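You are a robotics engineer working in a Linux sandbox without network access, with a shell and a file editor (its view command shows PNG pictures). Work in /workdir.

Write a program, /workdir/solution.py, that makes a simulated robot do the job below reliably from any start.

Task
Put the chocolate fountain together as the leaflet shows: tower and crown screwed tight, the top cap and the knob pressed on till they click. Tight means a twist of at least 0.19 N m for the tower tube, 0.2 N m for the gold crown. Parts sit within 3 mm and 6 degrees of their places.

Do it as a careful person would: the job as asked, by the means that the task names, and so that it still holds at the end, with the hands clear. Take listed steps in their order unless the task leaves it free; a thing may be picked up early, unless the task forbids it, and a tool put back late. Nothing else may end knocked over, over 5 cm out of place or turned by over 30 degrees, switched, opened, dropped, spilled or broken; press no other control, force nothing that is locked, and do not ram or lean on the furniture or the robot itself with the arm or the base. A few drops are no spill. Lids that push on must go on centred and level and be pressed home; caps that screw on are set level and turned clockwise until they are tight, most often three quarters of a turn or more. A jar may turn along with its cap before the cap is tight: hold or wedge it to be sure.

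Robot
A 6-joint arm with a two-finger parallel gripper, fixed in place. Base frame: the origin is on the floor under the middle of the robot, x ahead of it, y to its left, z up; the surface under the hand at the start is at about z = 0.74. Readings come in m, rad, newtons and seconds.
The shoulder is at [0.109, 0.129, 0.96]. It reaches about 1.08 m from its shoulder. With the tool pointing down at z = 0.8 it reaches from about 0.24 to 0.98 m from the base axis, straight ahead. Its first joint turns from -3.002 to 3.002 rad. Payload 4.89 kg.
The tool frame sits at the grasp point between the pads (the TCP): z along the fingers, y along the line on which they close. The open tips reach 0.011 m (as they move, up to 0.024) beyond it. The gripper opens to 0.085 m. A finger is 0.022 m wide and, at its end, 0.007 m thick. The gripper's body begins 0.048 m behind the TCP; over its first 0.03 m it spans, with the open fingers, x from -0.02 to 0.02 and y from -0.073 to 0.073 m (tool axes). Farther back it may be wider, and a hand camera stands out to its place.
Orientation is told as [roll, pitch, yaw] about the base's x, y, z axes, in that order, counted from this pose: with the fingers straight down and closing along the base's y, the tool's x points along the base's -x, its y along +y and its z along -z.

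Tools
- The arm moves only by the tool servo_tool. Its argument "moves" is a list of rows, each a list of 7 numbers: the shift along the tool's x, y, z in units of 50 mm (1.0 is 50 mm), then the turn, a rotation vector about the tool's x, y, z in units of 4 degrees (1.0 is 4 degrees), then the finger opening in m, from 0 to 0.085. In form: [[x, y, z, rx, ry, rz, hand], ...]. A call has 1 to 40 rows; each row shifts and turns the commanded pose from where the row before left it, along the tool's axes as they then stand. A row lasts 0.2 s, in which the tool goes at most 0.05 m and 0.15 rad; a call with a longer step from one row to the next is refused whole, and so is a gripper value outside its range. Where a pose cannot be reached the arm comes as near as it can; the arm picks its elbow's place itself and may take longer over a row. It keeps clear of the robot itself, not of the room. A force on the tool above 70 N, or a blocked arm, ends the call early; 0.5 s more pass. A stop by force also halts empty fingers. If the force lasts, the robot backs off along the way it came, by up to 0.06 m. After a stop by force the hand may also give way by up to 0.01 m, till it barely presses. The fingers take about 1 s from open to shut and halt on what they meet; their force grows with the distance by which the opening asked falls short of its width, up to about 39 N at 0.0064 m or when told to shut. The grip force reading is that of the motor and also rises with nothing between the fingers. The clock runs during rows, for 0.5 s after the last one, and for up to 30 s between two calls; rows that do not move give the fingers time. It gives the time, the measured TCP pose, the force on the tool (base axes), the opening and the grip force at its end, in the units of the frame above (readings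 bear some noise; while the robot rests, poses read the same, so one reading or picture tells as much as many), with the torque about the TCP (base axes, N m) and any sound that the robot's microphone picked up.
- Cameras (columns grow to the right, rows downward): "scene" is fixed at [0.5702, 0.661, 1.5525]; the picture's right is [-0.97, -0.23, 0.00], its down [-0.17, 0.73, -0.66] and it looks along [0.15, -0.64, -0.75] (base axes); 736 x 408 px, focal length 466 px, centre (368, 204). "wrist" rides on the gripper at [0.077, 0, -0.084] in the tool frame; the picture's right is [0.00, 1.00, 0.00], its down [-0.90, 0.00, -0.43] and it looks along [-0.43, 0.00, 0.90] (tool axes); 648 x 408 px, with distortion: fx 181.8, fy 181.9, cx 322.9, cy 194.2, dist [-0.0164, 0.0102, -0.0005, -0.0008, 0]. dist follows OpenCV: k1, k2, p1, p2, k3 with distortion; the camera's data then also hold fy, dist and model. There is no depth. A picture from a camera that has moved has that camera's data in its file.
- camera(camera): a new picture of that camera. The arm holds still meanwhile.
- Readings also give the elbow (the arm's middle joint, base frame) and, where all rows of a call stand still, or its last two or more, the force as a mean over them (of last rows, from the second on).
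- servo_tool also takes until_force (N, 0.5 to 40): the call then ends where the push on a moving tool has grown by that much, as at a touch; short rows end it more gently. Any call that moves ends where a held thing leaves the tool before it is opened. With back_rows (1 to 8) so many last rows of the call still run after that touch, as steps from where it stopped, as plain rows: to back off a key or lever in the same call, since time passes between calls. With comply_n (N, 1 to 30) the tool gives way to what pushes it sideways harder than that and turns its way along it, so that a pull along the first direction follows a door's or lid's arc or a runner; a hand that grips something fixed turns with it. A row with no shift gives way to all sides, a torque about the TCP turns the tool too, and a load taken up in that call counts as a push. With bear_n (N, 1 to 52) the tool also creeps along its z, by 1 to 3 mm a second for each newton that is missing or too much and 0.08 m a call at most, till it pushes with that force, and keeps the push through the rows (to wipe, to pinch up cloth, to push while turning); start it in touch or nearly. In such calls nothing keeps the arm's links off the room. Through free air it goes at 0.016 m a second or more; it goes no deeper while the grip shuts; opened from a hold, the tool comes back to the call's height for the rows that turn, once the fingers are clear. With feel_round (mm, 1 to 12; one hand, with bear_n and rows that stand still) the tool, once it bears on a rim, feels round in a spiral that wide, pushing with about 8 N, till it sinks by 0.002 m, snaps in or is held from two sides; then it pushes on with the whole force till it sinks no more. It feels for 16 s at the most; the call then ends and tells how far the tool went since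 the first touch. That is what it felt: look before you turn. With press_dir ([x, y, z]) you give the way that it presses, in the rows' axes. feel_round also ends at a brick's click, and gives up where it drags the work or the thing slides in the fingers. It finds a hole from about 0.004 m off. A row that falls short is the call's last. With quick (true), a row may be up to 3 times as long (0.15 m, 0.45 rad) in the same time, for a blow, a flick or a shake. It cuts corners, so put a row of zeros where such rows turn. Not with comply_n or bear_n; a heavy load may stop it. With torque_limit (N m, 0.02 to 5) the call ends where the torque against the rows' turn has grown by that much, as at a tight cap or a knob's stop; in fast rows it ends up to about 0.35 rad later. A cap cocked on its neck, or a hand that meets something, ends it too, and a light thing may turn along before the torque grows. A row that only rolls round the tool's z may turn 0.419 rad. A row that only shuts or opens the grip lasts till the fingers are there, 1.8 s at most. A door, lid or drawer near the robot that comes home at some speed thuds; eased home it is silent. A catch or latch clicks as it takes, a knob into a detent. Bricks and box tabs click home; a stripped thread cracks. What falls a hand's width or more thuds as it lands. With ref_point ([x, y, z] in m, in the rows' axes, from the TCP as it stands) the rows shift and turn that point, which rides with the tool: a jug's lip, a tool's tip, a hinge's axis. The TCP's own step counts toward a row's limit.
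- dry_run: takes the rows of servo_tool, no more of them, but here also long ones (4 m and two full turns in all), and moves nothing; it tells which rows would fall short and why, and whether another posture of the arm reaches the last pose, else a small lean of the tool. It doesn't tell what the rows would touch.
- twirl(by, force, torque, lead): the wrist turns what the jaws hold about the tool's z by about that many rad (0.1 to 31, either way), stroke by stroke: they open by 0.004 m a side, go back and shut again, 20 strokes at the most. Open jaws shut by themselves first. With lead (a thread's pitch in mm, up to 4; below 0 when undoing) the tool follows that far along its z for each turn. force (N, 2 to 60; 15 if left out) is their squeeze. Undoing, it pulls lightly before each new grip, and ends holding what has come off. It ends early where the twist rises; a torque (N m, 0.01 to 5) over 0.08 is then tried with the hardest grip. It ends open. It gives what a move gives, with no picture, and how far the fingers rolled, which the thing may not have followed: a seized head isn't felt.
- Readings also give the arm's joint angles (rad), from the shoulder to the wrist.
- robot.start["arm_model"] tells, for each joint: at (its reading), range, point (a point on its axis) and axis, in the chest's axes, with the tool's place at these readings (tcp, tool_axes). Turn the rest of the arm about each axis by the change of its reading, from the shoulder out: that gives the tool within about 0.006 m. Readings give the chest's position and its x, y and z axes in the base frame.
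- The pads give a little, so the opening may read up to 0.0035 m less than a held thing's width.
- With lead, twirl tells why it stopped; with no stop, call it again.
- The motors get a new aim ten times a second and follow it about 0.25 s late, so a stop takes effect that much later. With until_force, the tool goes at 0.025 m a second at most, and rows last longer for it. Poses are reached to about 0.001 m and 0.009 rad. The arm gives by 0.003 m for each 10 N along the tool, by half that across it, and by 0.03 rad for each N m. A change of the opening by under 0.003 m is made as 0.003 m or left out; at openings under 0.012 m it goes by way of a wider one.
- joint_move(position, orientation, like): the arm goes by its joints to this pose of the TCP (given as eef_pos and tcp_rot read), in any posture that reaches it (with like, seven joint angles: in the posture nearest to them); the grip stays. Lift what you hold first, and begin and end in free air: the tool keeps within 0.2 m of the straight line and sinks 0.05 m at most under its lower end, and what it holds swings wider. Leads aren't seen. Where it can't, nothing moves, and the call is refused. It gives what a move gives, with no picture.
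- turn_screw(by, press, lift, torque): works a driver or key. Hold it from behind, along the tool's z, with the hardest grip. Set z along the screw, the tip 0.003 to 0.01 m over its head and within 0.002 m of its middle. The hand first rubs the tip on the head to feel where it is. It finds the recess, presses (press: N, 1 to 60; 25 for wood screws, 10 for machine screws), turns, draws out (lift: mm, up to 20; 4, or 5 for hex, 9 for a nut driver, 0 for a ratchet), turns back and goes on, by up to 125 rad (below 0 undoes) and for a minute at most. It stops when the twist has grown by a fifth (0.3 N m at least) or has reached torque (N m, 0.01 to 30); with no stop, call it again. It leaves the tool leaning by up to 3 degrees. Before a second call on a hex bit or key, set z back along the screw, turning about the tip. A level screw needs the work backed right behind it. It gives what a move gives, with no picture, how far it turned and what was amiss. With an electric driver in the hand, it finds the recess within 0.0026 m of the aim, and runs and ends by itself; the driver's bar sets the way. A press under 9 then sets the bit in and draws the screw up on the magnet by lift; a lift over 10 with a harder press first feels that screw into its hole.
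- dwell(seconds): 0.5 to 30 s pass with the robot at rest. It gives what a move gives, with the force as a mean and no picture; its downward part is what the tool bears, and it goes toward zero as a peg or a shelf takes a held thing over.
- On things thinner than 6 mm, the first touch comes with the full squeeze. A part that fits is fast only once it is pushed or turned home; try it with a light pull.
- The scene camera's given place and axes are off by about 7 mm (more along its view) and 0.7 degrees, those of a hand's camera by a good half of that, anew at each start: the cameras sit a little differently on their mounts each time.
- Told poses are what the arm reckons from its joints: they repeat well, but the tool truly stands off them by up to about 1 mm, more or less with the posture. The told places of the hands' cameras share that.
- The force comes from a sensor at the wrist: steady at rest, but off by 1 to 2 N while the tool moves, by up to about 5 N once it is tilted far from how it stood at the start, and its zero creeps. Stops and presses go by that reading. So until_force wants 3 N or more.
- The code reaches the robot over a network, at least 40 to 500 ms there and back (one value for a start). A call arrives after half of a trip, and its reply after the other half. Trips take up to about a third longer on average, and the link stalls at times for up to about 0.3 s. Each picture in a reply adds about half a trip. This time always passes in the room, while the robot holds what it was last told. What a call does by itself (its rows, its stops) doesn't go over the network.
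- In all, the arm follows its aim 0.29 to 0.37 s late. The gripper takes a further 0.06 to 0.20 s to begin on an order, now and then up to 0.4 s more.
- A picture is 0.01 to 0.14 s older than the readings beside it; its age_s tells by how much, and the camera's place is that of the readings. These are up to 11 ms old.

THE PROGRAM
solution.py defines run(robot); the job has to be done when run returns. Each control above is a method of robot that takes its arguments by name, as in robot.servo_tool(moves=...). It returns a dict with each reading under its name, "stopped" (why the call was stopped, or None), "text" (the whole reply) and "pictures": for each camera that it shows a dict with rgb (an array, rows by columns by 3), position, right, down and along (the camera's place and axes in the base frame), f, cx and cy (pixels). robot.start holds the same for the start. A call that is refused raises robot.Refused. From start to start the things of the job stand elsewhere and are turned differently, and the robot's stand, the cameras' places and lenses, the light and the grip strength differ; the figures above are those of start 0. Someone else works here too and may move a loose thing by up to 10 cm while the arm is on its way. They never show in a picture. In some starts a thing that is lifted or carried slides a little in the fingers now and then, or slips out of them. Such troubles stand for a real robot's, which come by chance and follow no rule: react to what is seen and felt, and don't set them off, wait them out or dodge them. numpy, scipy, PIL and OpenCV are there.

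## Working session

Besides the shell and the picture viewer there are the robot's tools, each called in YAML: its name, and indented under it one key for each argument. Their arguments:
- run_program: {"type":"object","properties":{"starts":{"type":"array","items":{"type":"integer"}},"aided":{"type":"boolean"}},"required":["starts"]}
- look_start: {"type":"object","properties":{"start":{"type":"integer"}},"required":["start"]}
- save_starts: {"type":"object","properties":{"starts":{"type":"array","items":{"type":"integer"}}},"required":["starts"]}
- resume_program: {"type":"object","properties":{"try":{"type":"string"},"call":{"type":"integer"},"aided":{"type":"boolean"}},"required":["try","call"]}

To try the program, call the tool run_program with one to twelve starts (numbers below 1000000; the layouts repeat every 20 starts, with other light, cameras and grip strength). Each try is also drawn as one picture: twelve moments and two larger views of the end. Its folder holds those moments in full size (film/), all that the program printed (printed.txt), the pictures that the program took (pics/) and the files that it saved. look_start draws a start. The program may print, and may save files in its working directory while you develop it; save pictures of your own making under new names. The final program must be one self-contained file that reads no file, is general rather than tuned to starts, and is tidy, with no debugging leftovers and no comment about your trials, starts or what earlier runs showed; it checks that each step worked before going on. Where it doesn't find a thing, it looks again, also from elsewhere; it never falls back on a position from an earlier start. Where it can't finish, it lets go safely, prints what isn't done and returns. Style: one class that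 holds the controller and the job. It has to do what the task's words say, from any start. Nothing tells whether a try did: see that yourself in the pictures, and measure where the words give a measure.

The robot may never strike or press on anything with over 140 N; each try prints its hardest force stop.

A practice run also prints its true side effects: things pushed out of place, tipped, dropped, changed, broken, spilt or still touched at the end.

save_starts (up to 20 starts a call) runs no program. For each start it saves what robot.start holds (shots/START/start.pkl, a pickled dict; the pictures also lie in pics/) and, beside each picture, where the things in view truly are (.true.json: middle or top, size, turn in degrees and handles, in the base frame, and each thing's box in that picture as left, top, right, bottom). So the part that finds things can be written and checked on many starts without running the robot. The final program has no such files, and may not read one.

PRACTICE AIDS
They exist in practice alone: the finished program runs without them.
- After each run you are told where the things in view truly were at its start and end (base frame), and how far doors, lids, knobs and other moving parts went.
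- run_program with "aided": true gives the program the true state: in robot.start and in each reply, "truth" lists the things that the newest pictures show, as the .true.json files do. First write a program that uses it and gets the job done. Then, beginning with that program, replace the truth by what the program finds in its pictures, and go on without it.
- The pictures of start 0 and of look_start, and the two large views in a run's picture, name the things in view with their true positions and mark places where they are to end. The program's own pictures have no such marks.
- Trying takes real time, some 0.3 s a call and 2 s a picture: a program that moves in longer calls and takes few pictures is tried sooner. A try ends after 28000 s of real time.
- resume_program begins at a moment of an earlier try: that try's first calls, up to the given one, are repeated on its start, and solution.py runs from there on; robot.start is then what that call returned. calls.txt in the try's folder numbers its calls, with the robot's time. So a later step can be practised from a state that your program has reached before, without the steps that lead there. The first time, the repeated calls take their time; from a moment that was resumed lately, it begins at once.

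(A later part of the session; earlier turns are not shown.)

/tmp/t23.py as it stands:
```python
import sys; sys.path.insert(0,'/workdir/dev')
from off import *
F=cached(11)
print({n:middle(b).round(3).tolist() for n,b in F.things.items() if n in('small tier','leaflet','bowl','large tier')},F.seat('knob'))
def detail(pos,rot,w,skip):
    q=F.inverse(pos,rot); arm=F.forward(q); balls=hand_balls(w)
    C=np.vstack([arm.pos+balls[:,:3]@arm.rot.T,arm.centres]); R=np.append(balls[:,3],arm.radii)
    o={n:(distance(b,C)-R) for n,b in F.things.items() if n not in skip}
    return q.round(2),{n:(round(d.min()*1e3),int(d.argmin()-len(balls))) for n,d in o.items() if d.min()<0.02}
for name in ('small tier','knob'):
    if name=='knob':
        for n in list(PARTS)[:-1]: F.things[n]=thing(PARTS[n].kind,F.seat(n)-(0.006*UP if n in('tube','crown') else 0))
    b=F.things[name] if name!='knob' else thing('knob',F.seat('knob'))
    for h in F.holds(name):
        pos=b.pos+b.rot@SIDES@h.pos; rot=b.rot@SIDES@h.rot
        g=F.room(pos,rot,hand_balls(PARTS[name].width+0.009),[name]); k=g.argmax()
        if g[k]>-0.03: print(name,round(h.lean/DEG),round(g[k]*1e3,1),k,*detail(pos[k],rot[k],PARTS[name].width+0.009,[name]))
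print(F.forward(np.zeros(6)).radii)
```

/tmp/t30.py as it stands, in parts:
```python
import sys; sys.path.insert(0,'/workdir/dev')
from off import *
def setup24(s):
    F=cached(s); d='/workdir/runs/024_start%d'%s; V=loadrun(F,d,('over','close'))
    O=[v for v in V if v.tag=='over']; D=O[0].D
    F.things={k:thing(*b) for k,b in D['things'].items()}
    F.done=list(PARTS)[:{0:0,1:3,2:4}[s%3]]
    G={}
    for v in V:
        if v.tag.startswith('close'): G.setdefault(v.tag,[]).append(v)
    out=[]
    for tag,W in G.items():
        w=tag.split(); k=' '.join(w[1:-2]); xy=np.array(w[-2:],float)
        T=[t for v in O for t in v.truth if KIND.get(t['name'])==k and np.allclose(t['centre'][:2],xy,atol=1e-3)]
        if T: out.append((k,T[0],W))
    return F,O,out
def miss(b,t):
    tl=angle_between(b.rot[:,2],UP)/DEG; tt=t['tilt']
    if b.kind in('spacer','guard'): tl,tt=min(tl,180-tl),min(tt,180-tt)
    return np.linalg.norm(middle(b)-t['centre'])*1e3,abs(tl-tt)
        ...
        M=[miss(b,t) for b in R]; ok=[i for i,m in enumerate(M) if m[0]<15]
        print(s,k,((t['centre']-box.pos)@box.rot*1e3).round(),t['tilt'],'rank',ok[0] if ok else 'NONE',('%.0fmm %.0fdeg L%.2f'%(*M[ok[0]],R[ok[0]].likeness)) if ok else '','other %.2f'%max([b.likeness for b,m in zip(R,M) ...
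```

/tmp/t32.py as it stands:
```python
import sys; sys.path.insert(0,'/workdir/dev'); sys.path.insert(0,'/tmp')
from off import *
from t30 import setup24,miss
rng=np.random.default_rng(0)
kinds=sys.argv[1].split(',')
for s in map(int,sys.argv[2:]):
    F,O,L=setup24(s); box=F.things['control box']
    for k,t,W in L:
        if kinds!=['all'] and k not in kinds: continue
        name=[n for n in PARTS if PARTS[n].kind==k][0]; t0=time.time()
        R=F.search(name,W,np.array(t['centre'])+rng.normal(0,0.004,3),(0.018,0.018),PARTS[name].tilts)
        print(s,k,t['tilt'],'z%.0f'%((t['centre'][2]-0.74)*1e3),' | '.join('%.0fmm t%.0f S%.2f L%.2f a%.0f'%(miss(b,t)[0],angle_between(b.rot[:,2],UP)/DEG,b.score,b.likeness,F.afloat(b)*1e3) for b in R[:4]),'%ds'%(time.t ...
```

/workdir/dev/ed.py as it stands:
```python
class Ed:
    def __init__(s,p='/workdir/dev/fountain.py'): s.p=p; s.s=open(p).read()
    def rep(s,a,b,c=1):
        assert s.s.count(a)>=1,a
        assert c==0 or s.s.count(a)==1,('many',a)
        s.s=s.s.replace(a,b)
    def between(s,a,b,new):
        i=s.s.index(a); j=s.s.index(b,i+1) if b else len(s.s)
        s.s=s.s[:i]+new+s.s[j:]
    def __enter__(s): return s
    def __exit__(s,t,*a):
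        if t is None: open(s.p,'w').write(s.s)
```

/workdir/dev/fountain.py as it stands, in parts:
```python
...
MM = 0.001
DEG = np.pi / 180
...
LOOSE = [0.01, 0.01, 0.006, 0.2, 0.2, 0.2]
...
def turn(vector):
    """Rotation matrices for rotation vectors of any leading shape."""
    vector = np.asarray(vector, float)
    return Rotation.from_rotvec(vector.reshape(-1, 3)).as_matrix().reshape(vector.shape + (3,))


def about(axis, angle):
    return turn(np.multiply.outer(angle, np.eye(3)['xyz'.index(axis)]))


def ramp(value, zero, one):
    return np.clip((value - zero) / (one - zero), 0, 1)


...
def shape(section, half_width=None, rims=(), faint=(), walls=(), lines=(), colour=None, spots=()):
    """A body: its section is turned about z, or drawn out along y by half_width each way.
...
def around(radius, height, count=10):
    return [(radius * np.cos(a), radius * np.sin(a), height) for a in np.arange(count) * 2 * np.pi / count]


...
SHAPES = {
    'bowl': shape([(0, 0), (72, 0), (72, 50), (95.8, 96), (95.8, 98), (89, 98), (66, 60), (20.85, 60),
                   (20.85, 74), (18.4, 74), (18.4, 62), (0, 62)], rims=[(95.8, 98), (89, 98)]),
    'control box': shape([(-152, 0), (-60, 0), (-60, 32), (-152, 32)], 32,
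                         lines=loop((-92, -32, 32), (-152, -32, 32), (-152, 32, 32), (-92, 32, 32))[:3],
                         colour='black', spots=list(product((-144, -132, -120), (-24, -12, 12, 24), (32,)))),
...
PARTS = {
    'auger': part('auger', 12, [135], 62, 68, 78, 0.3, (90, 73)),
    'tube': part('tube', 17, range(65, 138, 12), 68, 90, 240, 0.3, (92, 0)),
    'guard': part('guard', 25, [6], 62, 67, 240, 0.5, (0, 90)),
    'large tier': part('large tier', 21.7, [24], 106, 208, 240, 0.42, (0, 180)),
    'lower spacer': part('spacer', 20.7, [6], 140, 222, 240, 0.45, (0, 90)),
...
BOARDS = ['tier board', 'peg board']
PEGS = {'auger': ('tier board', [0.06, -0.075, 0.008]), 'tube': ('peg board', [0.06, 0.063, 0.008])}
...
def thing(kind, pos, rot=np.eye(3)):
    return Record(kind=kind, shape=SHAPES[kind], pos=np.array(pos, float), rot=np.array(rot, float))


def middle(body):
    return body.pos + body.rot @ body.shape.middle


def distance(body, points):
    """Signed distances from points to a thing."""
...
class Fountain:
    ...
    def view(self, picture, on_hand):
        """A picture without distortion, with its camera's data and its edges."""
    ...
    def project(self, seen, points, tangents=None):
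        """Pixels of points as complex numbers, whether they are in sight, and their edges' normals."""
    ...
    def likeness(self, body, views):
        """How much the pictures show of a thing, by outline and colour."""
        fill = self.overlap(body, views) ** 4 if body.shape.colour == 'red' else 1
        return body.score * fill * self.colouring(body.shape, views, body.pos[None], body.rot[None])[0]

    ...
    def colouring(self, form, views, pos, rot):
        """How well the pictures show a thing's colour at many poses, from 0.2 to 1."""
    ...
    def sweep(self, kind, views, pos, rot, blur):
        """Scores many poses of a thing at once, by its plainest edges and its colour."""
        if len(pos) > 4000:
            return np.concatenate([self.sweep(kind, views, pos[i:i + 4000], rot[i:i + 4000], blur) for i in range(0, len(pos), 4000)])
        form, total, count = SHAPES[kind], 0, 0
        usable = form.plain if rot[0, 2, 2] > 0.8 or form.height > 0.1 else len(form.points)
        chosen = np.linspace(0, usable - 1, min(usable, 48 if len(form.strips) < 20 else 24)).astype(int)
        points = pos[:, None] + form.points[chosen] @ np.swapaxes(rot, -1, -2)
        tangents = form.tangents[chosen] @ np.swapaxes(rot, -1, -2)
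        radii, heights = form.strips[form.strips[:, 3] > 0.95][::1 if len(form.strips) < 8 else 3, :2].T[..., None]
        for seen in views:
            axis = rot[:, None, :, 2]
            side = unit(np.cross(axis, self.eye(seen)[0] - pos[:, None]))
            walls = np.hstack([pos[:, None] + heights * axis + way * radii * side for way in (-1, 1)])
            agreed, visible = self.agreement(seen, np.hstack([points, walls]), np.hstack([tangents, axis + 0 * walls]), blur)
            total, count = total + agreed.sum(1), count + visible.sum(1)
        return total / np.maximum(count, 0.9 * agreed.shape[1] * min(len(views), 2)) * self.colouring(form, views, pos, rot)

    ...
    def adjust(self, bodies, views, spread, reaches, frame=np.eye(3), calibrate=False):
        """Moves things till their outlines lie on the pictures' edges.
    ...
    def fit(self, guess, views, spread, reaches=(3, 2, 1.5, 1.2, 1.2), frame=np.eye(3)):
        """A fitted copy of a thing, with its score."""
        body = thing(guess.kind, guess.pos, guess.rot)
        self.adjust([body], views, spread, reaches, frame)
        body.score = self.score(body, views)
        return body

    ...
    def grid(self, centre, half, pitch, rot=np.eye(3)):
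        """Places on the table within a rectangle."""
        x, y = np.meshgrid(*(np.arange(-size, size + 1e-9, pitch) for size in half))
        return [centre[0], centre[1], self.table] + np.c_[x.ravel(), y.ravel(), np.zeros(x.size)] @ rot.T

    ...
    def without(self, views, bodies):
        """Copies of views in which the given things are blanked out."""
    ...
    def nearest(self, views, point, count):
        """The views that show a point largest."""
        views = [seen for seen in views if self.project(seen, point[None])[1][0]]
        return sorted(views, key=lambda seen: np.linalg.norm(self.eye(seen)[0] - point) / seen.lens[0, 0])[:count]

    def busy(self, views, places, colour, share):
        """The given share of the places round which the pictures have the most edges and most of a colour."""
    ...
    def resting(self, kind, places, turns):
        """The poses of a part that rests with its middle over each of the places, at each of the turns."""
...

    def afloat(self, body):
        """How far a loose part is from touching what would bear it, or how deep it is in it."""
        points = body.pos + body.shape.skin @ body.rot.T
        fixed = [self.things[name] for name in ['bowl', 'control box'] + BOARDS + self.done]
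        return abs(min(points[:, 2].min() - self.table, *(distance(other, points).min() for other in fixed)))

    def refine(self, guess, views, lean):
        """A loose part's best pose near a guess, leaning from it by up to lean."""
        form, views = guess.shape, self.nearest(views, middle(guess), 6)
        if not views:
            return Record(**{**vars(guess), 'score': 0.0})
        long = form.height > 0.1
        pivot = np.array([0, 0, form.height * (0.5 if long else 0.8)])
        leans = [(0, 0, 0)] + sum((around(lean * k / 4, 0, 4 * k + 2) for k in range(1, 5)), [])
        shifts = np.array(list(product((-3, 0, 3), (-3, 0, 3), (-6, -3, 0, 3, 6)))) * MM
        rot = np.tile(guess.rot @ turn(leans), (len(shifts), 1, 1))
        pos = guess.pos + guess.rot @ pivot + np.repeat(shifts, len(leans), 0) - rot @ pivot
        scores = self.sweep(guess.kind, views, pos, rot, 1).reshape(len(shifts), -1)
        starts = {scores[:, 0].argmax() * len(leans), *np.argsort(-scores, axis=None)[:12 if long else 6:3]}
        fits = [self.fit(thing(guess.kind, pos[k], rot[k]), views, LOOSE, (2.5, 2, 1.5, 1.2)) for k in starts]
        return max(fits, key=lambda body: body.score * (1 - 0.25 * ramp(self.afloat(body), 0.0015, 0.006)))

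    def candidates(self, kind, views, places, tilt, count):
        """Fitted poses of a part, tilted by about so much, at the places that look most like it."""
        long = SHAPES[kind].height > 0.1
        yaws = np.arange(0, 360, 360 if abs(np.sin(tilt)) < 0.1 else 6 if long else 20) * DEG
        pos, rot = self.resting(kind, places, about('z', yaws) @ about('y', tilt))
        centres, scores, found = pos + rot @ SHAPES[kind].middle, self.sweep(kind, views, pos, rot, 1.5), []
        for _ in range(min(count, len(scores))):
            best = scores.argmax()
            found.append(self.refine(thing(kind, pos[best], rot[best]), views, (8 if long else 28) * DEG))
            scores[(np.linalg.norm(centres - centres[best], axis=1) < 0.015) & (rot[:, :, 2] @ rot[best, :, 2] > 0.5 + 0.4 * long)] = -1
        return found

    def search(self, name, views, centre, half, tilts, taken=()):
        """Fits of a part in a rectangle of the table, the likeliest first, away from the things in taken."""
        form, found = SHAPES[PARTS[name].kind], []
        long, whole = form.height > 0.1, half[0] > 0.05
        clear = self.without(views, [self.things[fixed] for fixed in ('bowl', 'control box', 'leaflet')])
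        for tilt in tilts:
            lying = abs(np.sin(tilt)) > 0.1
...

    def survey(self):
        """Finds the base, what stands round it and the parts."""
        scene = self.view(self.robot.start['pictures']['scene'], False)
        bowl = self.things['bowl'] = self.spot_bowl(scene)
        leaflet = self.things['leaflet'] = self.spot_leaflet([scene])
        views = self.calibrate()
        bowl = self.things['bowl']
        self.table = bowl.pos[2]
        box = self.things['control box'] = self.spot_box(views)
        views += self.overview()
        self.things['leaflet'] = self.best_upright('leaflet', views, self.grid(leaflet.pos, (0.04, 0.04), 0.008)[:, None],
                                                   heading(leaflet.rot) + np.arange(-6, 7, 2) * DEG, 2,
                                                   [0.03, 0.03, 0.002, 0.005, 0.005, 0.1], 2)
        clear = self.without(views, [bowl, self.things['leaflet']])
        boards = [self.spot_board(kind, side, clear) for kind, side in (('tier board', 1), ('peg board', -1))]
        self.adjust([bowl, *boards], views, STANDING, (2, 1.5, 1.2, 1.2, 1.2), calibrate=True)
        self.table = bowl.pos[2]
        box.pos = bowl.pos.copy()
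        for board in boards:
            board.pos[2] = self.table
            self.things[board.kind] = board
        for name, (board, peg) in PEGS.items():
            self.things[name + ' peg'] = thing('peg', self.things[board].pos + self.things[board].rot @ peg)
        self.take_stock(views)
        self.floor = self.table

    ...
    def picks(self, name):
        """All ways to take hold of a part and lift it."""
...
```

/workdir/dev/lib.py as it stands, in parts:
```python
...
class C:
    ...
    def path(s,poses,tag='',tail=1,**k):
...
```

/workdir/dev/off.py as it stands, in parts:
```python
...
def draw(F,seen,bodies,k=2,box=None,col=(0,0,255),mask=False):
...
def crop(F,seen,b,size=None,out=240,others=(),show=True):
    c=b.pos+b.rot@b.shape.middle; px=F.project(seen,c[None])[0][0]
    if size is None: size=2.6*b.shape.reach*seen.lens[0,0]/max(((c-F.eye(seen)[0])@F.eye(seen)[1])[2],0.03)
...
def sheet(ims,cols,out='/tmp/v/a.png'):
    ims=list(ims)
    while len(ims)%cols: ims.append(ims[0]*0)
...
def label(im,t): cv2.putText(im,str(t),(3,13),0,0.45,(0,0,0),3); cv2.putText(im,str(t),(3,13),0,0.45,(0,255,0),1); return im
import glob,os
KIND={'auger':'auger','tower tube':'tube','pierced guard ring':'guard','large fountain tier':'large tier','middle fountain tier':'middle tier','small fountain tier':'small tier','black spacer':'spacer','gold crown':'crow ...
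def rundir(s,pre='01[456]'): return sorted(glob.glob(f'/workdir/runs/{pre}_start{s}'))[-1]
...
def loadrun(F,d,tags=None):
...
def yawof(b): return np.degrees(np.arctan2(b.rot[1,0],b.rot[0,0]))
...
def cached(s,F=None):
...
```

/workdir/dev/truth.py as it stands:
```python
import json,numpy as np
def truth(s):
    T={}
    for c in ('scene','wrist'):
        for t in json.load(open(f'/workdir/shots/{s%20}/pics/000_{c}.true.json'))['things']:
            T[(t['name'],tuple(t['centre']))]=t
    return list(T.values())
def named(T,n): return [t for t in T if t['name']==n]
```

```bash
cd /workdir && PYTHONPATH=dev python3 - <<'EOF'
from ed import Ed
with Ed() as e:
    e.between("    def afloat(self","    def survey(self)",'''    def afloat(self, body):
        """How far a loose part is from touching what would bear it, or how deep it is in it."""
        points = body.pos + body.shape.skin @ body.rot.T
        fixed = [self.things[name] for name in ['bowl', 'control box'] + BOARDS + self.done]
        return abs(min(points[:, 2].min() - self.table, *(distance(other, points).min() for other in fixed)))

    def rate(self, body, views):
        """Gives a fitted part its merit: its likeness, less if it floats or is tipped over."""
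        tipped = body.shape.height < 0.1 and body.rot[2, 2] < 0.7
        body.merit = self.likeness(body, views) * (1 - 0.25 * ramp(self.afloat(body), 0.0015, 0.006)) * (1 - 0.15 * tipped)
        return body

    def refine(self, guess, views):
        """A loose part's best pose near a guess."""
        form, views = guess.shape, self.nearest(views, middle(guess), 6)
        long = form.height > 0.1
        lean = (8 if long or guess.rot[2, 2] < 0.7 else 28) * DEG
        pivot = np.array([0, 0, form.height * (0.5 if long else 0.8)])
        leans = [(0, 0, 0)] + sum((around(lean * k / 4, 0, 4 * k + 2) for k in range(1, 5)), [])
        shifts = np.array(list(product((-3, 0, 3), (-3, 0, 3), (-6, -3, 0, 3, 6)))) * MM
        rot = np.tile(guess.rot @ turn(leans), (len(shifts), 1, 1))
        pos = guess.pos + guess.rot @ pivot + np.repeat(shifts, len(leans), 0) - rot @ pivot
        scores = self.sweep(guess.kind, views, pos, rot, 1).reshape(len(shifts), -1)
        starts = {scores[:, 0].argmax() * len(leans), *np.argsort(-scores, axis=None)[:12 if long else 6:3]}
        fits = [self.fit(thing(guess.kind, pos[k], rot[k]), views, LOOSE, (2.5, 2, 1.5, 1.2)) for k in starts]
        return max((self.rate(body, views) for body in fits), key=lambda body: body.merit)

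    def candidates(self, kind, views, places, tilt, count):
        """Fitted poses of a part, tilted by about so much, at the places that look most like it."""
        long = SHAPES[kind].height > 0.1
        yaws = np.arange(0, 360, 360 if abs(np.sin(tilt)) < 0.1 else 6 if long else 20) * DEG
        pos, rot = self.resting(kind, places, about('z', yaws) @ about('y', tilt))
        centres, scores, found = pos + rot @ SHAPES[kind].middle, self.sweep(kind, views, pos, rot, 1.5), []
        for _ in range(min(count, len(scores))):
            best = scores.argmax()
            found.append(self.refine(thing(kind, pos[best], rot[best]), views))
            scores[(np.linalg.norm(centres - centres[best], axis=1) < 0.015) & (rot[:, :, 2] @ rot[best, :, 2] > 0.7 + 0.2 * long)] = -1
        return found

    def search(self, name, views, centre, half, tilts, taken=()):
        """Fits of a part in a rectangle of the table, the likeliest first, away from the things in taken."""
        kind, found = PARTS[name].kind, []
        long, colour = kind in PEGS, SHAPES[kind].colour
        clear = self.without(views, [self.things[fixed] for fixed in ('bowl', 'control box', 'leaflet')])
        for tilt in tilts:
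            lying = abs(np.sin(tilt)) > 0.1
            places = self.grid(centre, half, (0.008 if long else 0.004) if lying else 0.003, self.things['control box'].rot)
            for body in taken:
                if body.kind not in PEGS:
                    places = places[np.linalg.norm((places - middle(body))[:, :2], axis=1) > 0.8 * body.shape.section[:, 0].max()]
            inside = np.linalg.norm((places - self.things['bowl'].pos)[:, :2], axis=1) < 0.085
            for shown, some in ((clear, places[~inside]), (views, places[inside & (len(tilts) > 1)])):
                if len(some) > 3000:
                    some = self.busy(shown, some, None if colour == 'grey' else colour, 0.3 if long else 0.05 if lying else 0.15)
                if len(some):
                    found += self.candidates(kind, shown, some, tilt, 4 if lying or len(some) > 500 else 2)
        if long:
            board, peg = PEGS[name]
            board = self.things[board]
            found.append(self.refine(thing(name, board.pos + board.rot @ peg, board.rot), clear))
        return sorted(found, key=lambda body: -body.merit)

''')
    e.rep("        form, total, count = SHAPES[kind], 0, 0\n","        form, total, count = SHAPES[kind], np.zeros(len(pos)), 0\n")
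    e.rep("        return total / np.maximum(count, 0.9 * agreed.shape[1] * min(len(views), 2)) * self.colouring(form, views, pos, rot)",
          "        least = 0.9 * (len(chosen) + 2 * len(radii)) * np.clip(len(views), 1, 2)\n        return total / np.maximum(count, least) * self.colouring(form, views, pos, rot)")
    e.rep("""        body = thing(guess.kind, guess.pos, guess.rot)
        self.adjust([body], views, spread, reaches, frame)
""","""        body = thing(guess.kind, guess.pos, guess.rot)
        self.adjust([body], views, spread, reaches if views else (), frame)
""")
EOF
sed -i 's/b.likeness/b.merit/g; s/\]\.likeness/].merit/' /tmp/t30.py /tmp/t32.py
(python3 /tmp/t32.py all 0 1 3 5 6 10 > /tmp/o1.txt 2>&1 &  python3 /tmp/t32.py all 12 13 14 16 17 18 > /tmp/o2.txt 2>&1; wait); cat /tmp/o1.txt /tmp/o2.txt | sed 's/ tier/tier/' | sort -k2,3 | awk '{split($6,a,"t"); d=a[2]-$3; if (d<0) d=-d; if (($2=="spacer"||$2=="guard")&&d>160) d=180-d; if ($5+0<=2 && d<=3 && substr($7,2)+0>0.5) n++; else print substr($0,1,120)} END {print n,"good"}'
```

```text
3 auger 70 z101 12mm t76 S0.16 L0.15 a1 | 16mm t80 S0.16 L0.14 a2 | 23mm t84 S0.17 L0.14 a3 | 25mm t93 S0.12 L0.11 a2 1s
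0 auger 72 z97 27mm t91 S0.18 L0.14 a2 | 15mm t93 S0.14 L0.11 a3 | 24mm t86 S0.14 L0.11 a3 | 6mm t79 S0.12 L0.09 a3 1s
6 auger 76 z95 7mm t77 S0.28 L0.28 a1 | 16mm t88 S0.21 L0.19 a3 | 22mm t74 S0.16 L0.12 a13 | 10mm t90 S0.13 L0.11 a3 0s
12 auger 90 z12 3mm t89 S0.39 L0.39 a2 | 12mm t92 S0.29 L0.27 a2 | 10mm t89 S0.25 L0.23 a3 | 18mm t92 S0.14 L0.06 a6 1s
16 cap 0 z75 0mm t2 S0.48 L0.48 a1 | 5mm t124 S0.32 L0.26 a2 | 4mm t126 S0.22 L0.17 a2 | 7mm t128 S0.24 L0.17 a1 0s
0 cap 13 z77 2mm t13 S0.33 L0.33 a2 | 27mm t30 S0.26 L0.22 a0 | 6mm t132 S0.28 L0.21 a4 | 27mm t130 S0.21 L0.16 a0 0s
12 crown 28 z22 8mm t12 S0.46 L0.46 a0 | 9mm t176 S0.36 L0.29 a1 | 8mm t77 S0.20 L0.16 a1 | 6mm t88 S0.27 L0.15 a5 0s
13 crown 51 z88 7mm t36 S0.50 L0.46 a3 | 8mm t167 S0.38 L0.30 a0 | 14mm t177 S0.36 L0.27 a2 | 10mm t72 S0.36 L0.20 a8 0s
3 crown 72 z90 15mm t16 S0.51 L0.33 a0 | 13mm t175 S0.31 L0.14 a2 | 21mm t70 S0.26 L0.14 a14 | 13mm t76 S0.15 L0.09 a3 0
6 guard 180 z13 8mm t4 S0.39 L0.39 a1 | 24mm t87 S0.36 L0.30 a1 | 104mm t87 S0.26 L0.22 a1 | 102mm t94 S0.23 L0.20 a1 0s
12 guard 90 z87 13mm t85 S0.35 L0.27 a3 | 23mm t4 S0.36 L0.27 a8 | 13mm t92 S0.42 L0.27 a11 | 13mm t98 S0.42 L0.27 a7 0s
10 knob 89 z13 1mm t89 S0.48 L0.30 a1 | 4mm t91 S0.46 L0.25 a3 | 3mm t162 S0.58 L0.21 a2 | 4mm t9 S0.52 L0.18 a5 0s
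18 knob 97 z14 1mm t86 S0.40 L0.12 a1 | 6mm t174 S0.39 L0.09 a3 | 2mm t94 S0.27 L0.07 a1 | 3mm t6 S0.26 L0.06 a1 0s
13 largetier 130 z41 14mm t31 S0.27 L0.12 a6 | 5mm t173 S0.19 L0.10 a4 | 14mm t2 S0.18 L0.08 a22 | 24mm t177 S0.11 L0.05
18 largetier 160 z31 11mm t173 S0.57 L0.29 a5 | 12mm t19 S0.48 L0.27 a18 | 12mm t9 S0.30 L0.24 a2 | 26mm t172 S0.40 L0.2
10 largetier 180 z17 7mm t172 S0.60 L0.50 a2 | 5mm t1 S0.41 L0.41 a1 | 11mm t175 S0.44 L0.36 a2 | 14mm t1 S0.33 L0.31 a3
16 largetier 180 z25 9mm t18 S0.53 L0.39 a19 | 7mm t179 S0.61 L0.39 a6 | 11mm t14 S0.49 L0.37 a10 | 23mm t172 S0.45 L0.3
12 largetier 22 z102 11mm t9 S0.46 L0.46 a1 | 24mm t2 S0.45 L0.45 a2 | 33mm t172 S0.45 L0.38 a1 | 33mm t168 S0.35 L0.29 
16 middletier 124 z98 10mm t173 S0.15 L0.11 a3 | 8mm t21 S0.13 L0.10 a2 | 26mm t8 S0.12 L0.10 a4 | 10mm t170 S0.15 L0.10
13 middletier 163 z23 3mm t164 S0.65 L0.51 a3 | 6mm t3 S0.45 L0.39 a4 | 13mm t177 S0.47 L0.31 a5 | 9mm t13 S0.35 L0.30 a
3 middletier 21 z97 10mm t28 S0.38 L0.36 a1 | 16mm t10 S0.26 L0.21 a4 | 25mm t170 S0.21 L0.17 a2 | 21mm t166 S0.16 L0.12
16 smalltier 10 z112 0mm t10 S0.50 L0.47 a0 | 13mm t21 S0.29 L0.28 a2 | 15mm t175 S0.20 L0.17 a2 | 42mm t173 S0.18 L0.11
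10 smalltier 143 z99 15mm t6 S0.28 L0.26 a2 | 14mm t3 S0.23 L0.19 a3 | 25mm t173 S0.24 L0.17 a5 | 6mm t173 S0.20 L0.15 a
3 smalltier 48 z104 10mm t1 S0.28 L0.20 a3 | 27mm t167 S0.20 L0.16 a2 | 17mm t5 S0.17 L0.14 a1 | 13mm t175 S0.18 L0.13 a
0 spacer 0 z11 3mm t1 S0.65 L0.57 a1 | 4mm t3 S0.47 L0.32 a4 | 12mm t100 S0.34 L0.25 a4 | 12mm t95 S0.39 L0.23 a3 0s
17 spacer 0 z11 24mm t5 S0.35 L0.23 a1 | 24mm t96 S0.30 L0.19 a0 | 14mm t87 S0.33 L0.18 a3 | 18mm t14 S0.39 L0.17 a7 0s
5 spacer 0 z11 4mm t8 S0.69 L0.54 a0 | 8mm t28 S0.39 L0.13 a12 | 2mm t85 S0.34 L0.13 a12 | 12mm t98 S0.28 L0.13 a4 0s
6 spacer 0 z73 1mm t2 S0.45 L0.44 a2 | 9mm t22 S0.22 L0.18 a3 | 9mm t97 S0.23 L0.17 a1 | 8mm t80 S0.21 L0.15 a2 0s
5 spacer 168 z15 1mm t12 S0.72 L0.72 a0 | 15mm t20 S0.43 L0.29 a14 | 6mm t84 S0.25 L0.14 a10 | 7mm t88 S0.24 L0.14 a8 0s
1 spacer 176 z74 0mm t4 S0.78 L0.48 a0 | 37mm t86 S0.45 L0.34 a3 | 11mm t3 S0.46 L0.31 a2 | 38mm t97 S0.45 L0.31 a3 0s
16 spacer 2 z39 21mm t3 S0.44 L0.35 a3 | 28mm t16 S0.31 L0.22 a3 | 29mm t88 S0.26 L0.15 a4 | 22mm t92 S0.25 L0.15 a4 0s
13 spacer 28 z237 150mm t12 S0.28 L0.15 a2 | 151mm t84 S0.30 L0.14 a8 | 162mm t102 S0.37 L0.13 a10 | 151mm t94 S0.30 L0.
0 tube 92 z20 1mm t91 S0.40 L0.40 a1 | 12mm t89 S0.27 L0.19 a19 | 15mm t94 S0.19 L0.16 a1 | 71mm t8 S0.41 L0.13 a5 0s
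12 tube 92 z19 68mm t7 S0.25 L0.20 a2 | 6mm t85 S0.23 L0.19 a4 | 10mm t87 S0.24 L0.18 a11 | 28mm t90 S0.25 L0.15 a2 0s
18 tube 92 z20 3mm t87 S0.39 L0.34 a3 | 5mm t86 S0.41 L0.31 a7 | 8mm t90 S0.29 L0.20 a5 | 26mm t93 S0.17 L0.13 a4 0s
3 tube 94 z22 4mm t91 S0.44 L0.40 a3 | 3mm t87 S0.40 L0.40 a1 | 67mm t1 S0.17 L0.14 a1 | 15mm t86 S0.15 L0.14 a3 0s
60 good
```

```bash
cd /workdir && cat > /tmp/t33.py <<'EOF'
import sys; sys.path.insert(0,'/workdir/dev'); sys.path.insert(0,'/tmp')
from off import *
from t30 import setup24,miss
rng=np.random.default_rng(0); ims=[]
for w in sys.argv[1:]:
    s,kk,z=w.split(':'); s=int(s)
    F,O,L=setup24(s)
    for k,t,W in L:
        if k!=kk.replace('_',' ') or abs((t['centre'][2]-0.74)*1e3-float(z))>2: continue
        name=[n for n in PARTS if PARTS[n].kind==k][0]
        R=F.search(name,W,np.array(t['centre'])+rng.normal(0,0.004,3),(0.018,0.018),PARTS[name].tilts)
        b=R[0]
        for v in W: ims.append(label(crop(F,v,b,out=300),'%d %s %.0fmm %.0f'%(s,k,*miss(b,t))))
sheet(ims,4)
EOF
python3 /tmp/t33.py 12:tube:19 18:tube:20 3:tube:22 17:spacer:11 0:spacer:11 6:guard:13 12:crown:22 5:spacer:11
```

```text
(no output)
```

View /tmp/v/a.png

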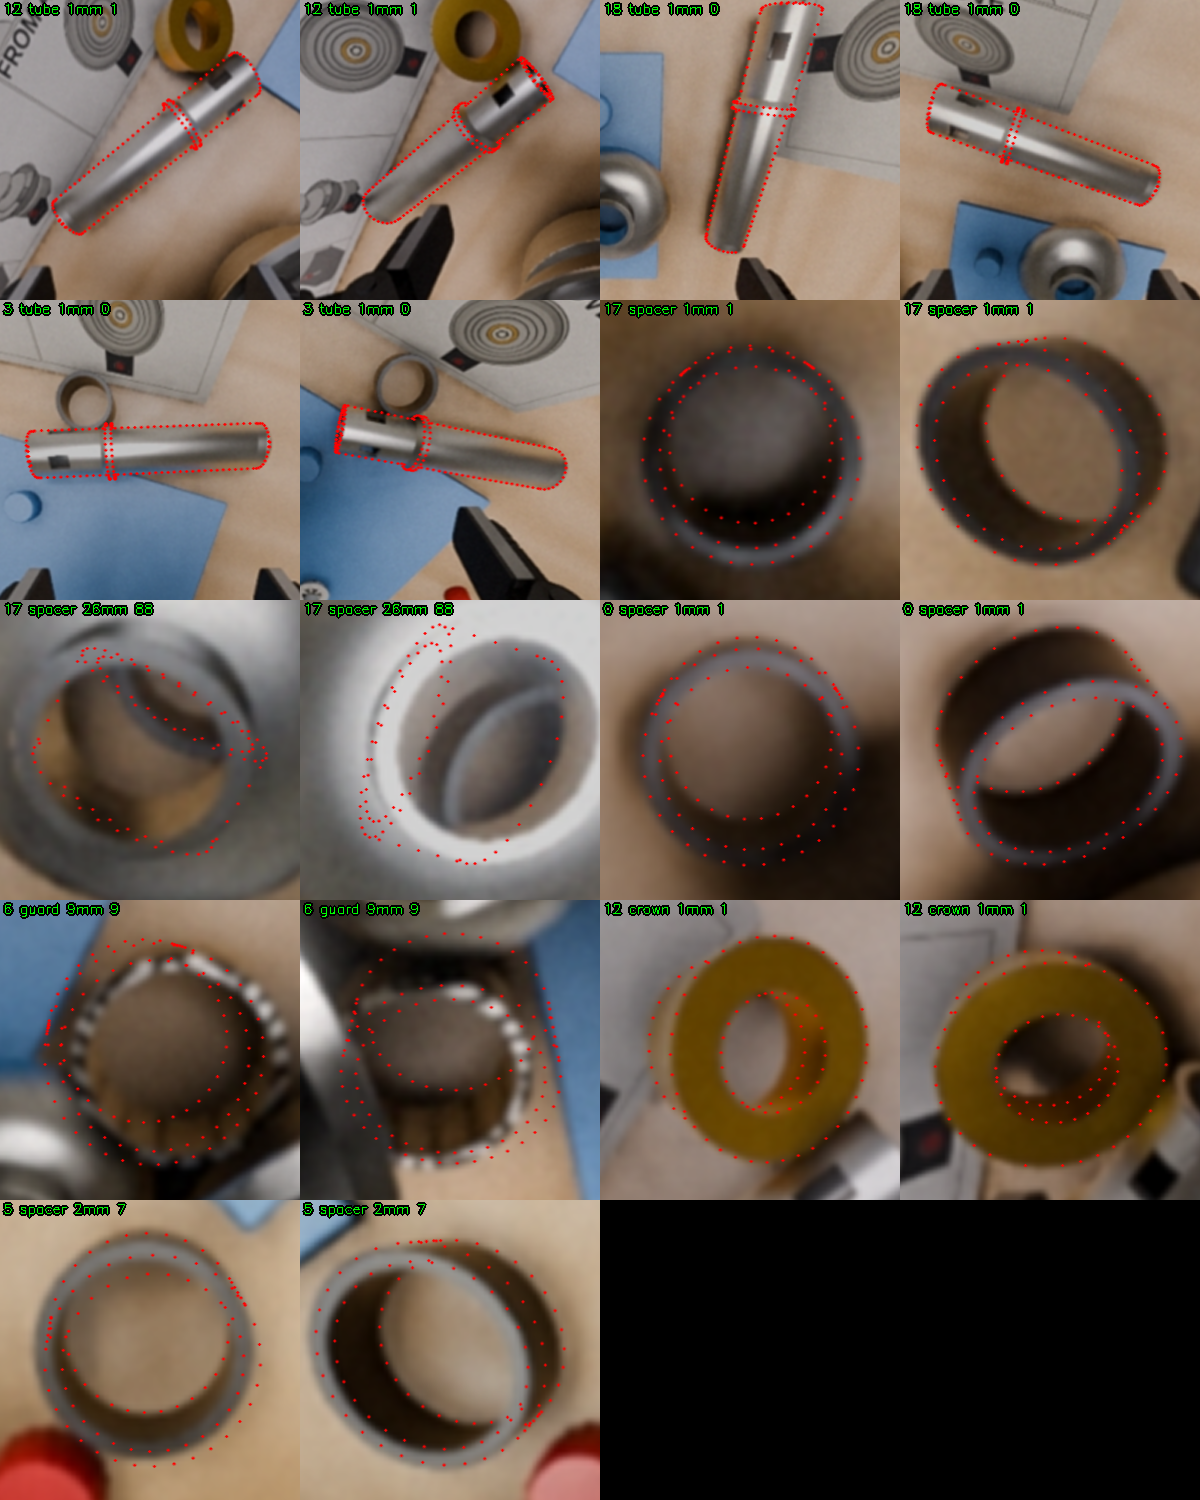

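```bash
cd /workdir && cat > /tmp/t34.py <<'EOF'
import sys; sys.path.insert(0,'/workdir/dev'); sys.path.insert(0,'/tmp')
from off import *
from t30 import setup24,miss
def flip(b):
    R=b.rot@about('x',np.pi); return thing(b.kind,middle(b)-R@b.shape.middle,R)
def rep(F,s,b,W,t):
    o=[]
    for g in (b,flip(b)):
        for _ in range(2): g=F.refine(g,W)
        o.append(g)
    print(s,' | '.join('%.0fmm %.0fdeg S%.2f M%.2f'%(*miss(g,t),g.score,g.merit) for g in o),flush=True)
for s in map(int,sys.argv[1:]):
    for d in glob.glob('/workdir/runs/0[12][90]_start%d'%s):
        F=cached(s); W=[v for v in loadrun(F,d,('locate',)) if v.tag=='locate tube'][-2:]
        if not W: continue
        t=named(W[-1].truth,'tower tube')[0]
        if t['tilt']>45: rep(F,s,thing(*W[-1].D['things']['tube']),W,t)
    if os.path.exists('/workdir/runs/024_start%d'%s):
        F,O,L=setup24(s)
        for k,t,W in L:
            if k=='tube': rep(F,'d%d'%s,F.search(k,W,np.array(t['centre']),(0.018,0.018),PARTS[k].tilts[:1])[0],W,t)
EOF
python3 /tmp/t34.py $(seq 0 19)
```

```text
d0 0mm 1deg S0.34 M0.34 | 1mm 3deg S0.23 M0.22
2 1mm 0deg S0.42 M0.41 | 3mm 10deg S0.26 M0.25
d3 3mm 7deg S0.40 M0.40 | 1mm 0deg S0.52 M0.52
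4 2mm 0deg S0.45 M0.43 | 3mm 8deg S0.30 M0.28
6 0mm 0deg S0.52 M0.50 | 1mm 5deg S0.40 M0.37
d6 1mm 0deg S0.52 M0.52 | 1mm 0deg S0.35 M0.31
7 1mm 0deg S0.50 M0.50 | 2mm 4deg S0.29 M0.29
8 1mm 1deg S0.53 M0.53 | 0mm 5deg S0.36 M0.33
9 1mm 0deg S0.51 M0.49 | 4mm 8deg S0.28 M0.28
d12 1mm 1deg S0.44 M0.44 | 1mm 5deg S0.32 M0.30
14 1mm 0deg S0.50 M0.45 | 1mm 13deg S0.38 M0.30
15 1mm 0deg S0.54 M0.53 | 3mm 12deg S0.36 M0.33
16 1mm 0deg S0.56 M0.55 | 1mm 0deg S0.32 M0.28
17 1mm 0deg S0.42 M0.42 | 2mm 0deg S0.28 M0.25
18 1mm 0deg S0.53 M0.53 | 2mm 4deg S0.31 M0.28
d18 14mm 4deg S0.33 M0.24 | 3mm 5deg S0.37 M0.33
19 2mm 1deg S0.41 M0.39 | 2mm 0deg S0.26 M0.25
```

```bash
cd /workdir && PYTHONPATH=dev python3 - <<'EOF'
from ed import Ed
with Ed() as e:
    e.rep("""        shifts = np.array(list(product((-3, 0, 3), (-3, 0, 3), (-6, -3, 0, 3, 6)))) * MM
        rot = np.tile(guess.rot @ turn(leans), (len(shifts), 1, 1))
""","""        shifts = np.array(list(product((-3, 0, 3), (-3, 0, 3), range(-12, 13, 3) if long else range(-6, 7, 3)))) * MM
        shifts = shifts @ guess.rot.T if long else shifts
        rot = np.tile(guess.rot @ turn(leans), (len(shifts), 1, 1))
""")
    e.rep("""    def candidates(self, kind""","""    def polish(self, guess, views):
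        \"\"\"A loose part's best pose in close views; one that lies is tried both ways round.\"\"\"
        fits = [self.refine(body, views) for body in (guess, flipped(guess))[:2 if abs(guess.rot[2, 2]) < 0.4 else 1]]
        return max(fits + [self.refine(body, views) for body in fits], key=lambda body: body.merit)

    def candidates(self, kind""")
    e.rep("""def distance(body, points):""","""def flipped(body):
    \"\"\"A thing turned end for end.\"\"\"
    return thing(body.kind, 2 * middle(body) - body.pos, body.rot @ about('x', np.pi))


def distance(body, points):""")
EOF
sed -i 's/^        print(s,k,t/        R[0]=F.polish(R[0],W); R=R[:2]\n        print(s,k,t/' /tmp/t32.py
(python3 /tmp/t32.py all 0 1 3 5 6 10 > /tmp/o1.txt 2>&1 &  python3 /tmp/t32.py all 12 13 14 16 17 18 > /tmp/o2.txt 2>&1; wait); cat /tmp/o1.txt /tmp/o2.txt | sed 's/ tier/tier/' | sort -k2,3 | awk '{split($6,a,"t"); d=a[2]-$3; if (d<0) d=-d; if (($2=="spacer"||$2=="guard")&&d>160) d=180-d; if ($5+0<=2 && d<=3) n++; else print substr($0,1,50)} END {print n,"good"}'
```

```text
3 auger 70 z101 24mm t99 S0.22 L0.21 a1 | 23mm t84
0 auger 72 z97 27mm t92 S0.18 L0.13 a3 | 16mm t88 
6 auger 76 z95 3mm t104 S0.32 L0.32 a2 | 15mm t81 
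3 crown 72 z90 15mm t16 S0.51 L0.33 a0 | 13mm t175
6 guard 180 z13 9mm t7 S0.36 L0.36 a1 | 24mm t87 S
12 guard 90 z87 8mm t91 S0.39 L0.33 a2 | 23mm t4 S
13 largetier 130 z41 5mm t26 S0.28 L0.17 a10 | 5mm
18 largetier 160 z31 9mm t168 S0.56 L0.32 a3 | 12m
16 largetier 180 z25 9mm t18 S0.52 L0.39 a19 | 7mm
16 middletier 124 z98 9mm t169 S0.12 L0.09 a2 | 8m
3 middletier 21 z97 10mm t28 S0.46 L0.44 a1 | 16mm
10 smalltier 143 z99 12mm t17 S0.28 L0.28 a0 | 14m
3 smalltier 48 z104 2mm t52 S0.58 L0.33 a1 | 27mm 
17 spacer 0 z11 22mm t25 S0.37 L0.25 a2 | 24mm t96
5 spacer 0 z11 4mm t9 S0.69 L0.54 a0 | 8mm t28 S0.
5 spacer 168 z15 1mm t12 S0.72 L0.72 a0 | 15mm t20
1 spacer 176 z74 0mm t4 S0.78 L0.48 a0 | 37mm t86 
16 spacer 2 z39 21mm t3 S0.43 L0.35 a3 | 28mm t16 
13 spacer 28 z237 140mm t20 S0.32 L0.19 a1 | 151mm
1 spacer 3 z74 3mm t7 S0.63 L0.48 a1 | 6mm t88 S0.
76 good
```

```bash
cd /workdir && cat > /tmp/t35.py <<'EOF'
import sys; sys.path.insert(0,'/workdir/dev')
from off import *
ims=[]
for s in (7,9,15,11):
    F=cached(s); im=F.robot.start['pictures']['scene']['rgb'][:,:,::-1].copy()
    v=F.view(F.robot.start['pictures']['scene'],False); p=F.project(v,F.things['bowl'].pos[None])[0][0]
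    ims.append(label(draw(F,v,[],1.6,(p.real-190,p.imag-150,p.real+190,p.imag+110)),s))
    P=F.picks('tube'); print(s,len(P),sorted({(round(p.hold.lean/DEG),round(p.hold.pos[2]*1e3,-1)) for p in P})[:40], F.things['bowl'].pos.round(2),round(yawof(F.things['control box'])))
sheet(ims,2)
EOF
python3 /tmp/t35.py | sed 's/np.float64//g' | cut -c1-600
```

```text
7 0 [] [ 0.42 -0.64  0.74] -46
9 773 [(-105, (80.0)), (-105, (90.0)), (-105, (100.0)), (-105, (110.0)), (-105, (120.0)), (-105, (140.0)), (-105, (150.0)), (-98, (80.0)), (-98, (90.0)), (-98, (100.0)), (-98, (110.0)), (-98, (120.0)), (-98, (140.0)), (-98, (150.0)), (-90, (80.0)), (-90, (90.0)), (-90, (100.0)), (-90, (110.0)), (-90, (120.0)), (-90, (140.0)), (-90, (150.0)), (-82, (80.0)), (-82, (90.0)), (-82, (100.0)), (-82, (120.0)), (-82, (130.0)), (-82, (140.0)), (-82, (150.0)), (-75, (80.0)), (-75, (90.0)), (-75, (110.0)), (-75, (120.0)), (-75, (130.0)), (-75, (140.0)), (-75, (150.0)), (-68, (80.0)), (-68, (100.0)), (-68,
15 87 [(-105, (80.0)), (-105, (90.0)), (-105, (100.0)), (-105, (110.0)), (-105, (120.0)), (-105, (140.0)), (-105, (150.0)), (-98, (80.0)), (-98, (90.0)), (-98, (100.0)), (-98, (110.0)), (-98, (120.0)), (-90, (80.0)), (-90, (90.0)), (-90, (100.0)), (-90, (110.0)), (-82, (80.0)), (-82, (90.0)), (-75, (80.0)), (75, (80.0)), (82, (80.0)), (82, (90.0)), (90, (80.0)), (90, (90.0)), (90, (100.0)), (90, (110.0)), (98, (80.0)), (98, (90.0)), (98, (100.0)), (98, (110.0)), (98, (120.0)), (105, (80.0)), (105, (90.0)), (105, (100.0)), (105, (110.0)), (105, (120.0)), (105, (140.0)), (105, (150.0))] [ 0.48 -
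11 180 [(-105, (80.0)), (-105, (90.0)), (-105, (100.0)), (-105, (110.0)), (-105, (120.0)), (-105, (140.0)), (-105, (150.0)), (-98, (80.0)), (-98, (90.0)), (-98, (100.0)), (-98, (110.0)), (-98, (120.0)), (-98, (140.0)), (-98, (150.0)), (-90, (80.0)), (-90, (90.0)), (-90, (100.0)), (-90, (110.0)), (-90, (120.0)), (-90, (140.0)), (-82, (80.0)), (-82, (90.0)), (-82, (100.0)), (-82, (120.0)), (-82, (130.0)), (-82, (140.0)), (-75, (80.0)), (-75, (90.0)), (-75, (110.0)), (-75, (120.0)), (-75, (130.0)), (-75, (140.0)), (-68, (80.0)), (-68, (100.0)), (-68, (110.0)), (-68, (120.0)), (-68, (130.0)), (-68
```

View /tmp/v/a.png

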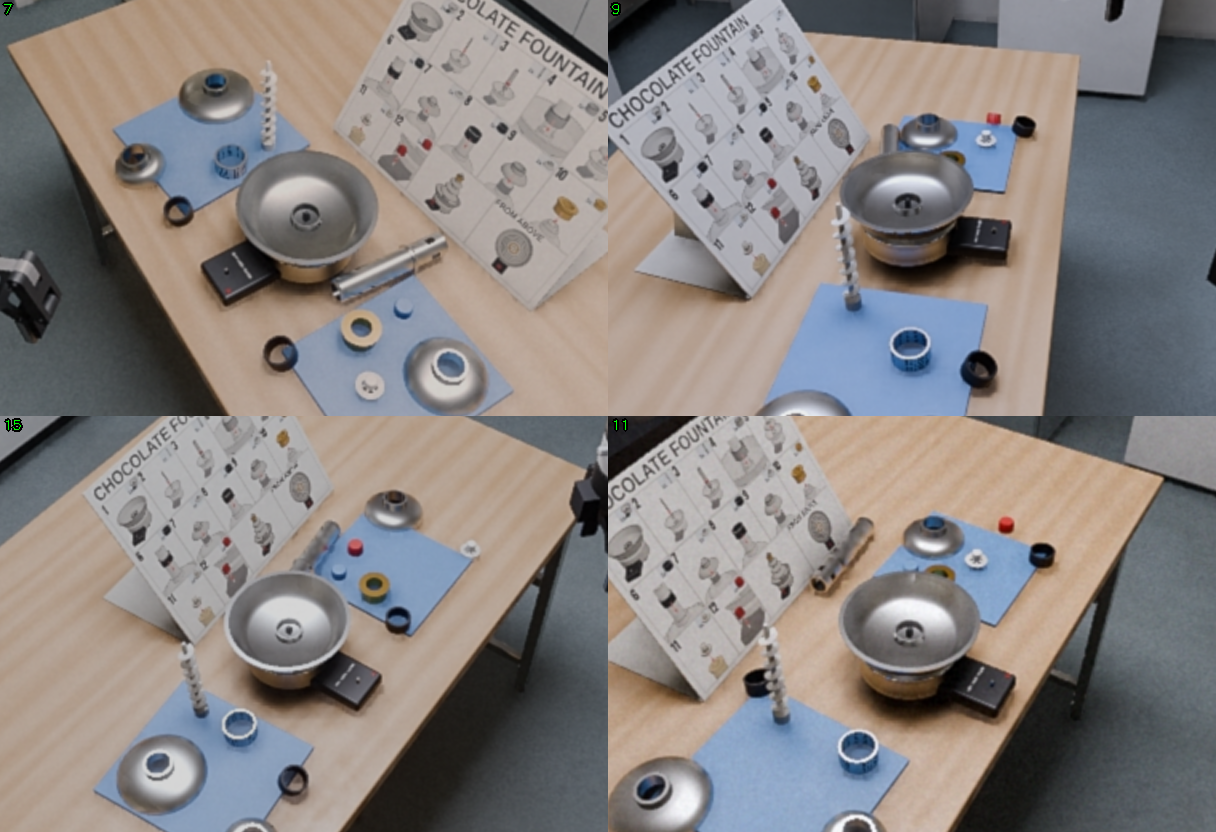

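```bash
cd /workdir && python3 /tmp/t23.py | sed 's/np.float64//g; s/np.int64//g' | cut -c1-200
```

```text
{'bowl': [0.846, -0.253, 0.789], 'leaflet': [0.528, -0.253, 0.874], 'large tier': [0.699, -0.605, 0.762], 'small tier': [0.939, -0.532, 0.763]} [ 0.97411526 -0.24979737  0.77301864]
small tier -75 -29.7 2 [-0.9   1.64  0.23  2.59  0.56 -0.72] {'leaflet': (-30, 0), 'tier board': (-20, -1), 'large tier': (9, 22)}
small tier 75 -29.7 26 [-0.9   1.64  0.23  2.59  0.56  2.42] {'leaflet': (-30, 0), 'tier board': (17, 22), 'large tier': (9, 22)}
knob -60 -18.4 42 [-0.3   1.25  1.05  3.28  1.99  0.26] {'bowl': (-18, -11), 'control box': (7, -129), 'leaflet': (-11, 7), 'peg board': (12, 22), 'tube peg': (4, 22), 'large tier': (-14, -11), 'middl
knob -52 -13.0 40 [-0.26  1.25  0.9   2.89  2.17  0.55] {'bowl': (-13, -12), 'control box': (7, -129), 'leaflet': (0, 6), 'large tier': (-8, -33), 'middle tier': (-4, 18), 'lower spacer': (14, 18), 'a
knob -45 -10.8 40 [-0.28  1.21  0.89  2.71  2.09  0.6 ] {'bowl': (-11, -49), 'control box': (7, -129), 'leaflet': (4, 7), 'large tier': (-11, -34), 'middle tier': (-5, 18), 'small tier': (2, 18), 'low
knob -38 -10.7 40 [-0.3   1.19  0.84  2.54  2.    0.64] {'bowl': (-10, -46), 'control box': (7, -129), 'leaflet': (7, 7), 'crown': (13, 18), 'large tier': (-11, -35), 'middle tier': (9, 18), 'small ti
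knob -30 -10.4 40 [-0.32  1.19  0.76  2.35  1.91  0.66] {'bowl': (-10, -46), 'control box': (7, -129), 'leaflet': (8, 7), 'cap': (5, 17), 'crown': (-4, 17), 'large tier': (-9, -36), 'middle tier': (10
knob -22 -9.1 42 [-0.37  1.17  0.75  2.28  1.73  0.39] {'bowl': (-9, -48), 'control box': (7, -129), 'leaflet': (11, 7), 'cap': (-1, 19), 'crown': (-9, 19), 'large tier': (-3, -37), 'middle tier': (9,
knob -15 -17.1 46 [-0.42  1.2   0.63  2.09  1.53 -0.15] {'bowl': (-2, -18), 'control box': (7, -129), 'leaflet': (7, 7), 'cap': (-15, 20), 'crown': (-17, 20), 'large tier': (-11, -1), 'middle tier': (
knob -7 -24.0 1 [-0.43  1.36  0.24  1.72  1.5  -0.55] {'bowl': (6, -90), 'control box': (7, -129), 'leaflet': (-23, 21), 'cap': (-24, 20), 'crown': (-5, 20), 'large tier': (-9, -1), 'middle tier': (-1
knob 7 -24.0 25 [-0.43  1.36  0.24  1.72  1.5   2.59] {'bowl': (6, -29), 'control box': (7, -135), 'leaflet': (-23, 21), 'cap': (-24, 20), 'crown': (-5, 20), 'middle tier': (4, -10), 'small tier': (12
knob 15 -16.0 23 [-0.43  1.2   0.63  2.08  1.49  2.85] {'bowl': (-1, -102), 'control box': (7, -135), 'leaflet': (6, 7), 'cap': (-15, 24), 'crown': (-16, 20), 'large tier': (9, -81), 'middle tier': (-
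knob 22 -9.1 18 [-0.37  1.17  0.75  2.28  1.73 -2.75] {'bowl': (-9, -118), 'control box': (7, -135), 'leaflet': (11, 7), 'cap': (-1, 19), 'crown': (-9, 19), 'large tier': (-3, -115), 'middle tier': (9
knob 30 -10.3 19 [-0.37  1.12  0.92  2.55  1.71 -2.89] {'bowl': (-10, -103), 'control box': (7, -135), 'leaflet': (15, 7), 'cap': (14, 26), 'crown': (10, -3), 'large tier': (-8, -114), 'middle tier': 
knob 38 -10.7 16 [-0.3   1.19  0.84  2.54  2.   -2.5 ] {'bowl': (-10, -122), 'control box': (7, -135), 'leaflet': (7, 7), 'crown': (13, 18), 'large tier': (-11, -113), 'middle tier': (9, 18), 'small t
knob 45 -10.8 16 [-0.28  1.21  0.89  2.71  2.09 -2.54] {'bowl': (-11, -119), 'control box': (7, -135), 'leaflet': (4, 7), 'large tier': (-11, -107), 'middle tier': (-5, 18), 'small tier': (2, 18), 'lo
knob 52 -13.0 16 [-0.26  1.25  0.9   2.89  2.17 -2.59] {'bowl': (-13, -86), 'control box': (7, -135), 'leaflet': (0, 6), 'large tier': (-8, -106), 'middle tier': (-4, 18), 'lower spacer': (14, 18), 'a
knob 60 -18.4 18 [-0.3   1.25  1.05  3.28  1.99 -2.88] {'bowl': (-18, -84), 'control box': (7, -135), 'leaflet': (-11, 7), 'peg board': (12, 22), 'tube peg': (4, 22), 'large tier': (-14, -84), 'middle
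[0.062 0.062 0.062 0.062 0.062 0.062 0.062 0.062 0.047 0.047 0.047 0.047
 0.047 0.047 0.047 0.047 0.047 0.047 0.048 0.048 0.048 0.065 0.048 0.048
 0.048 0.048 0.048]
```

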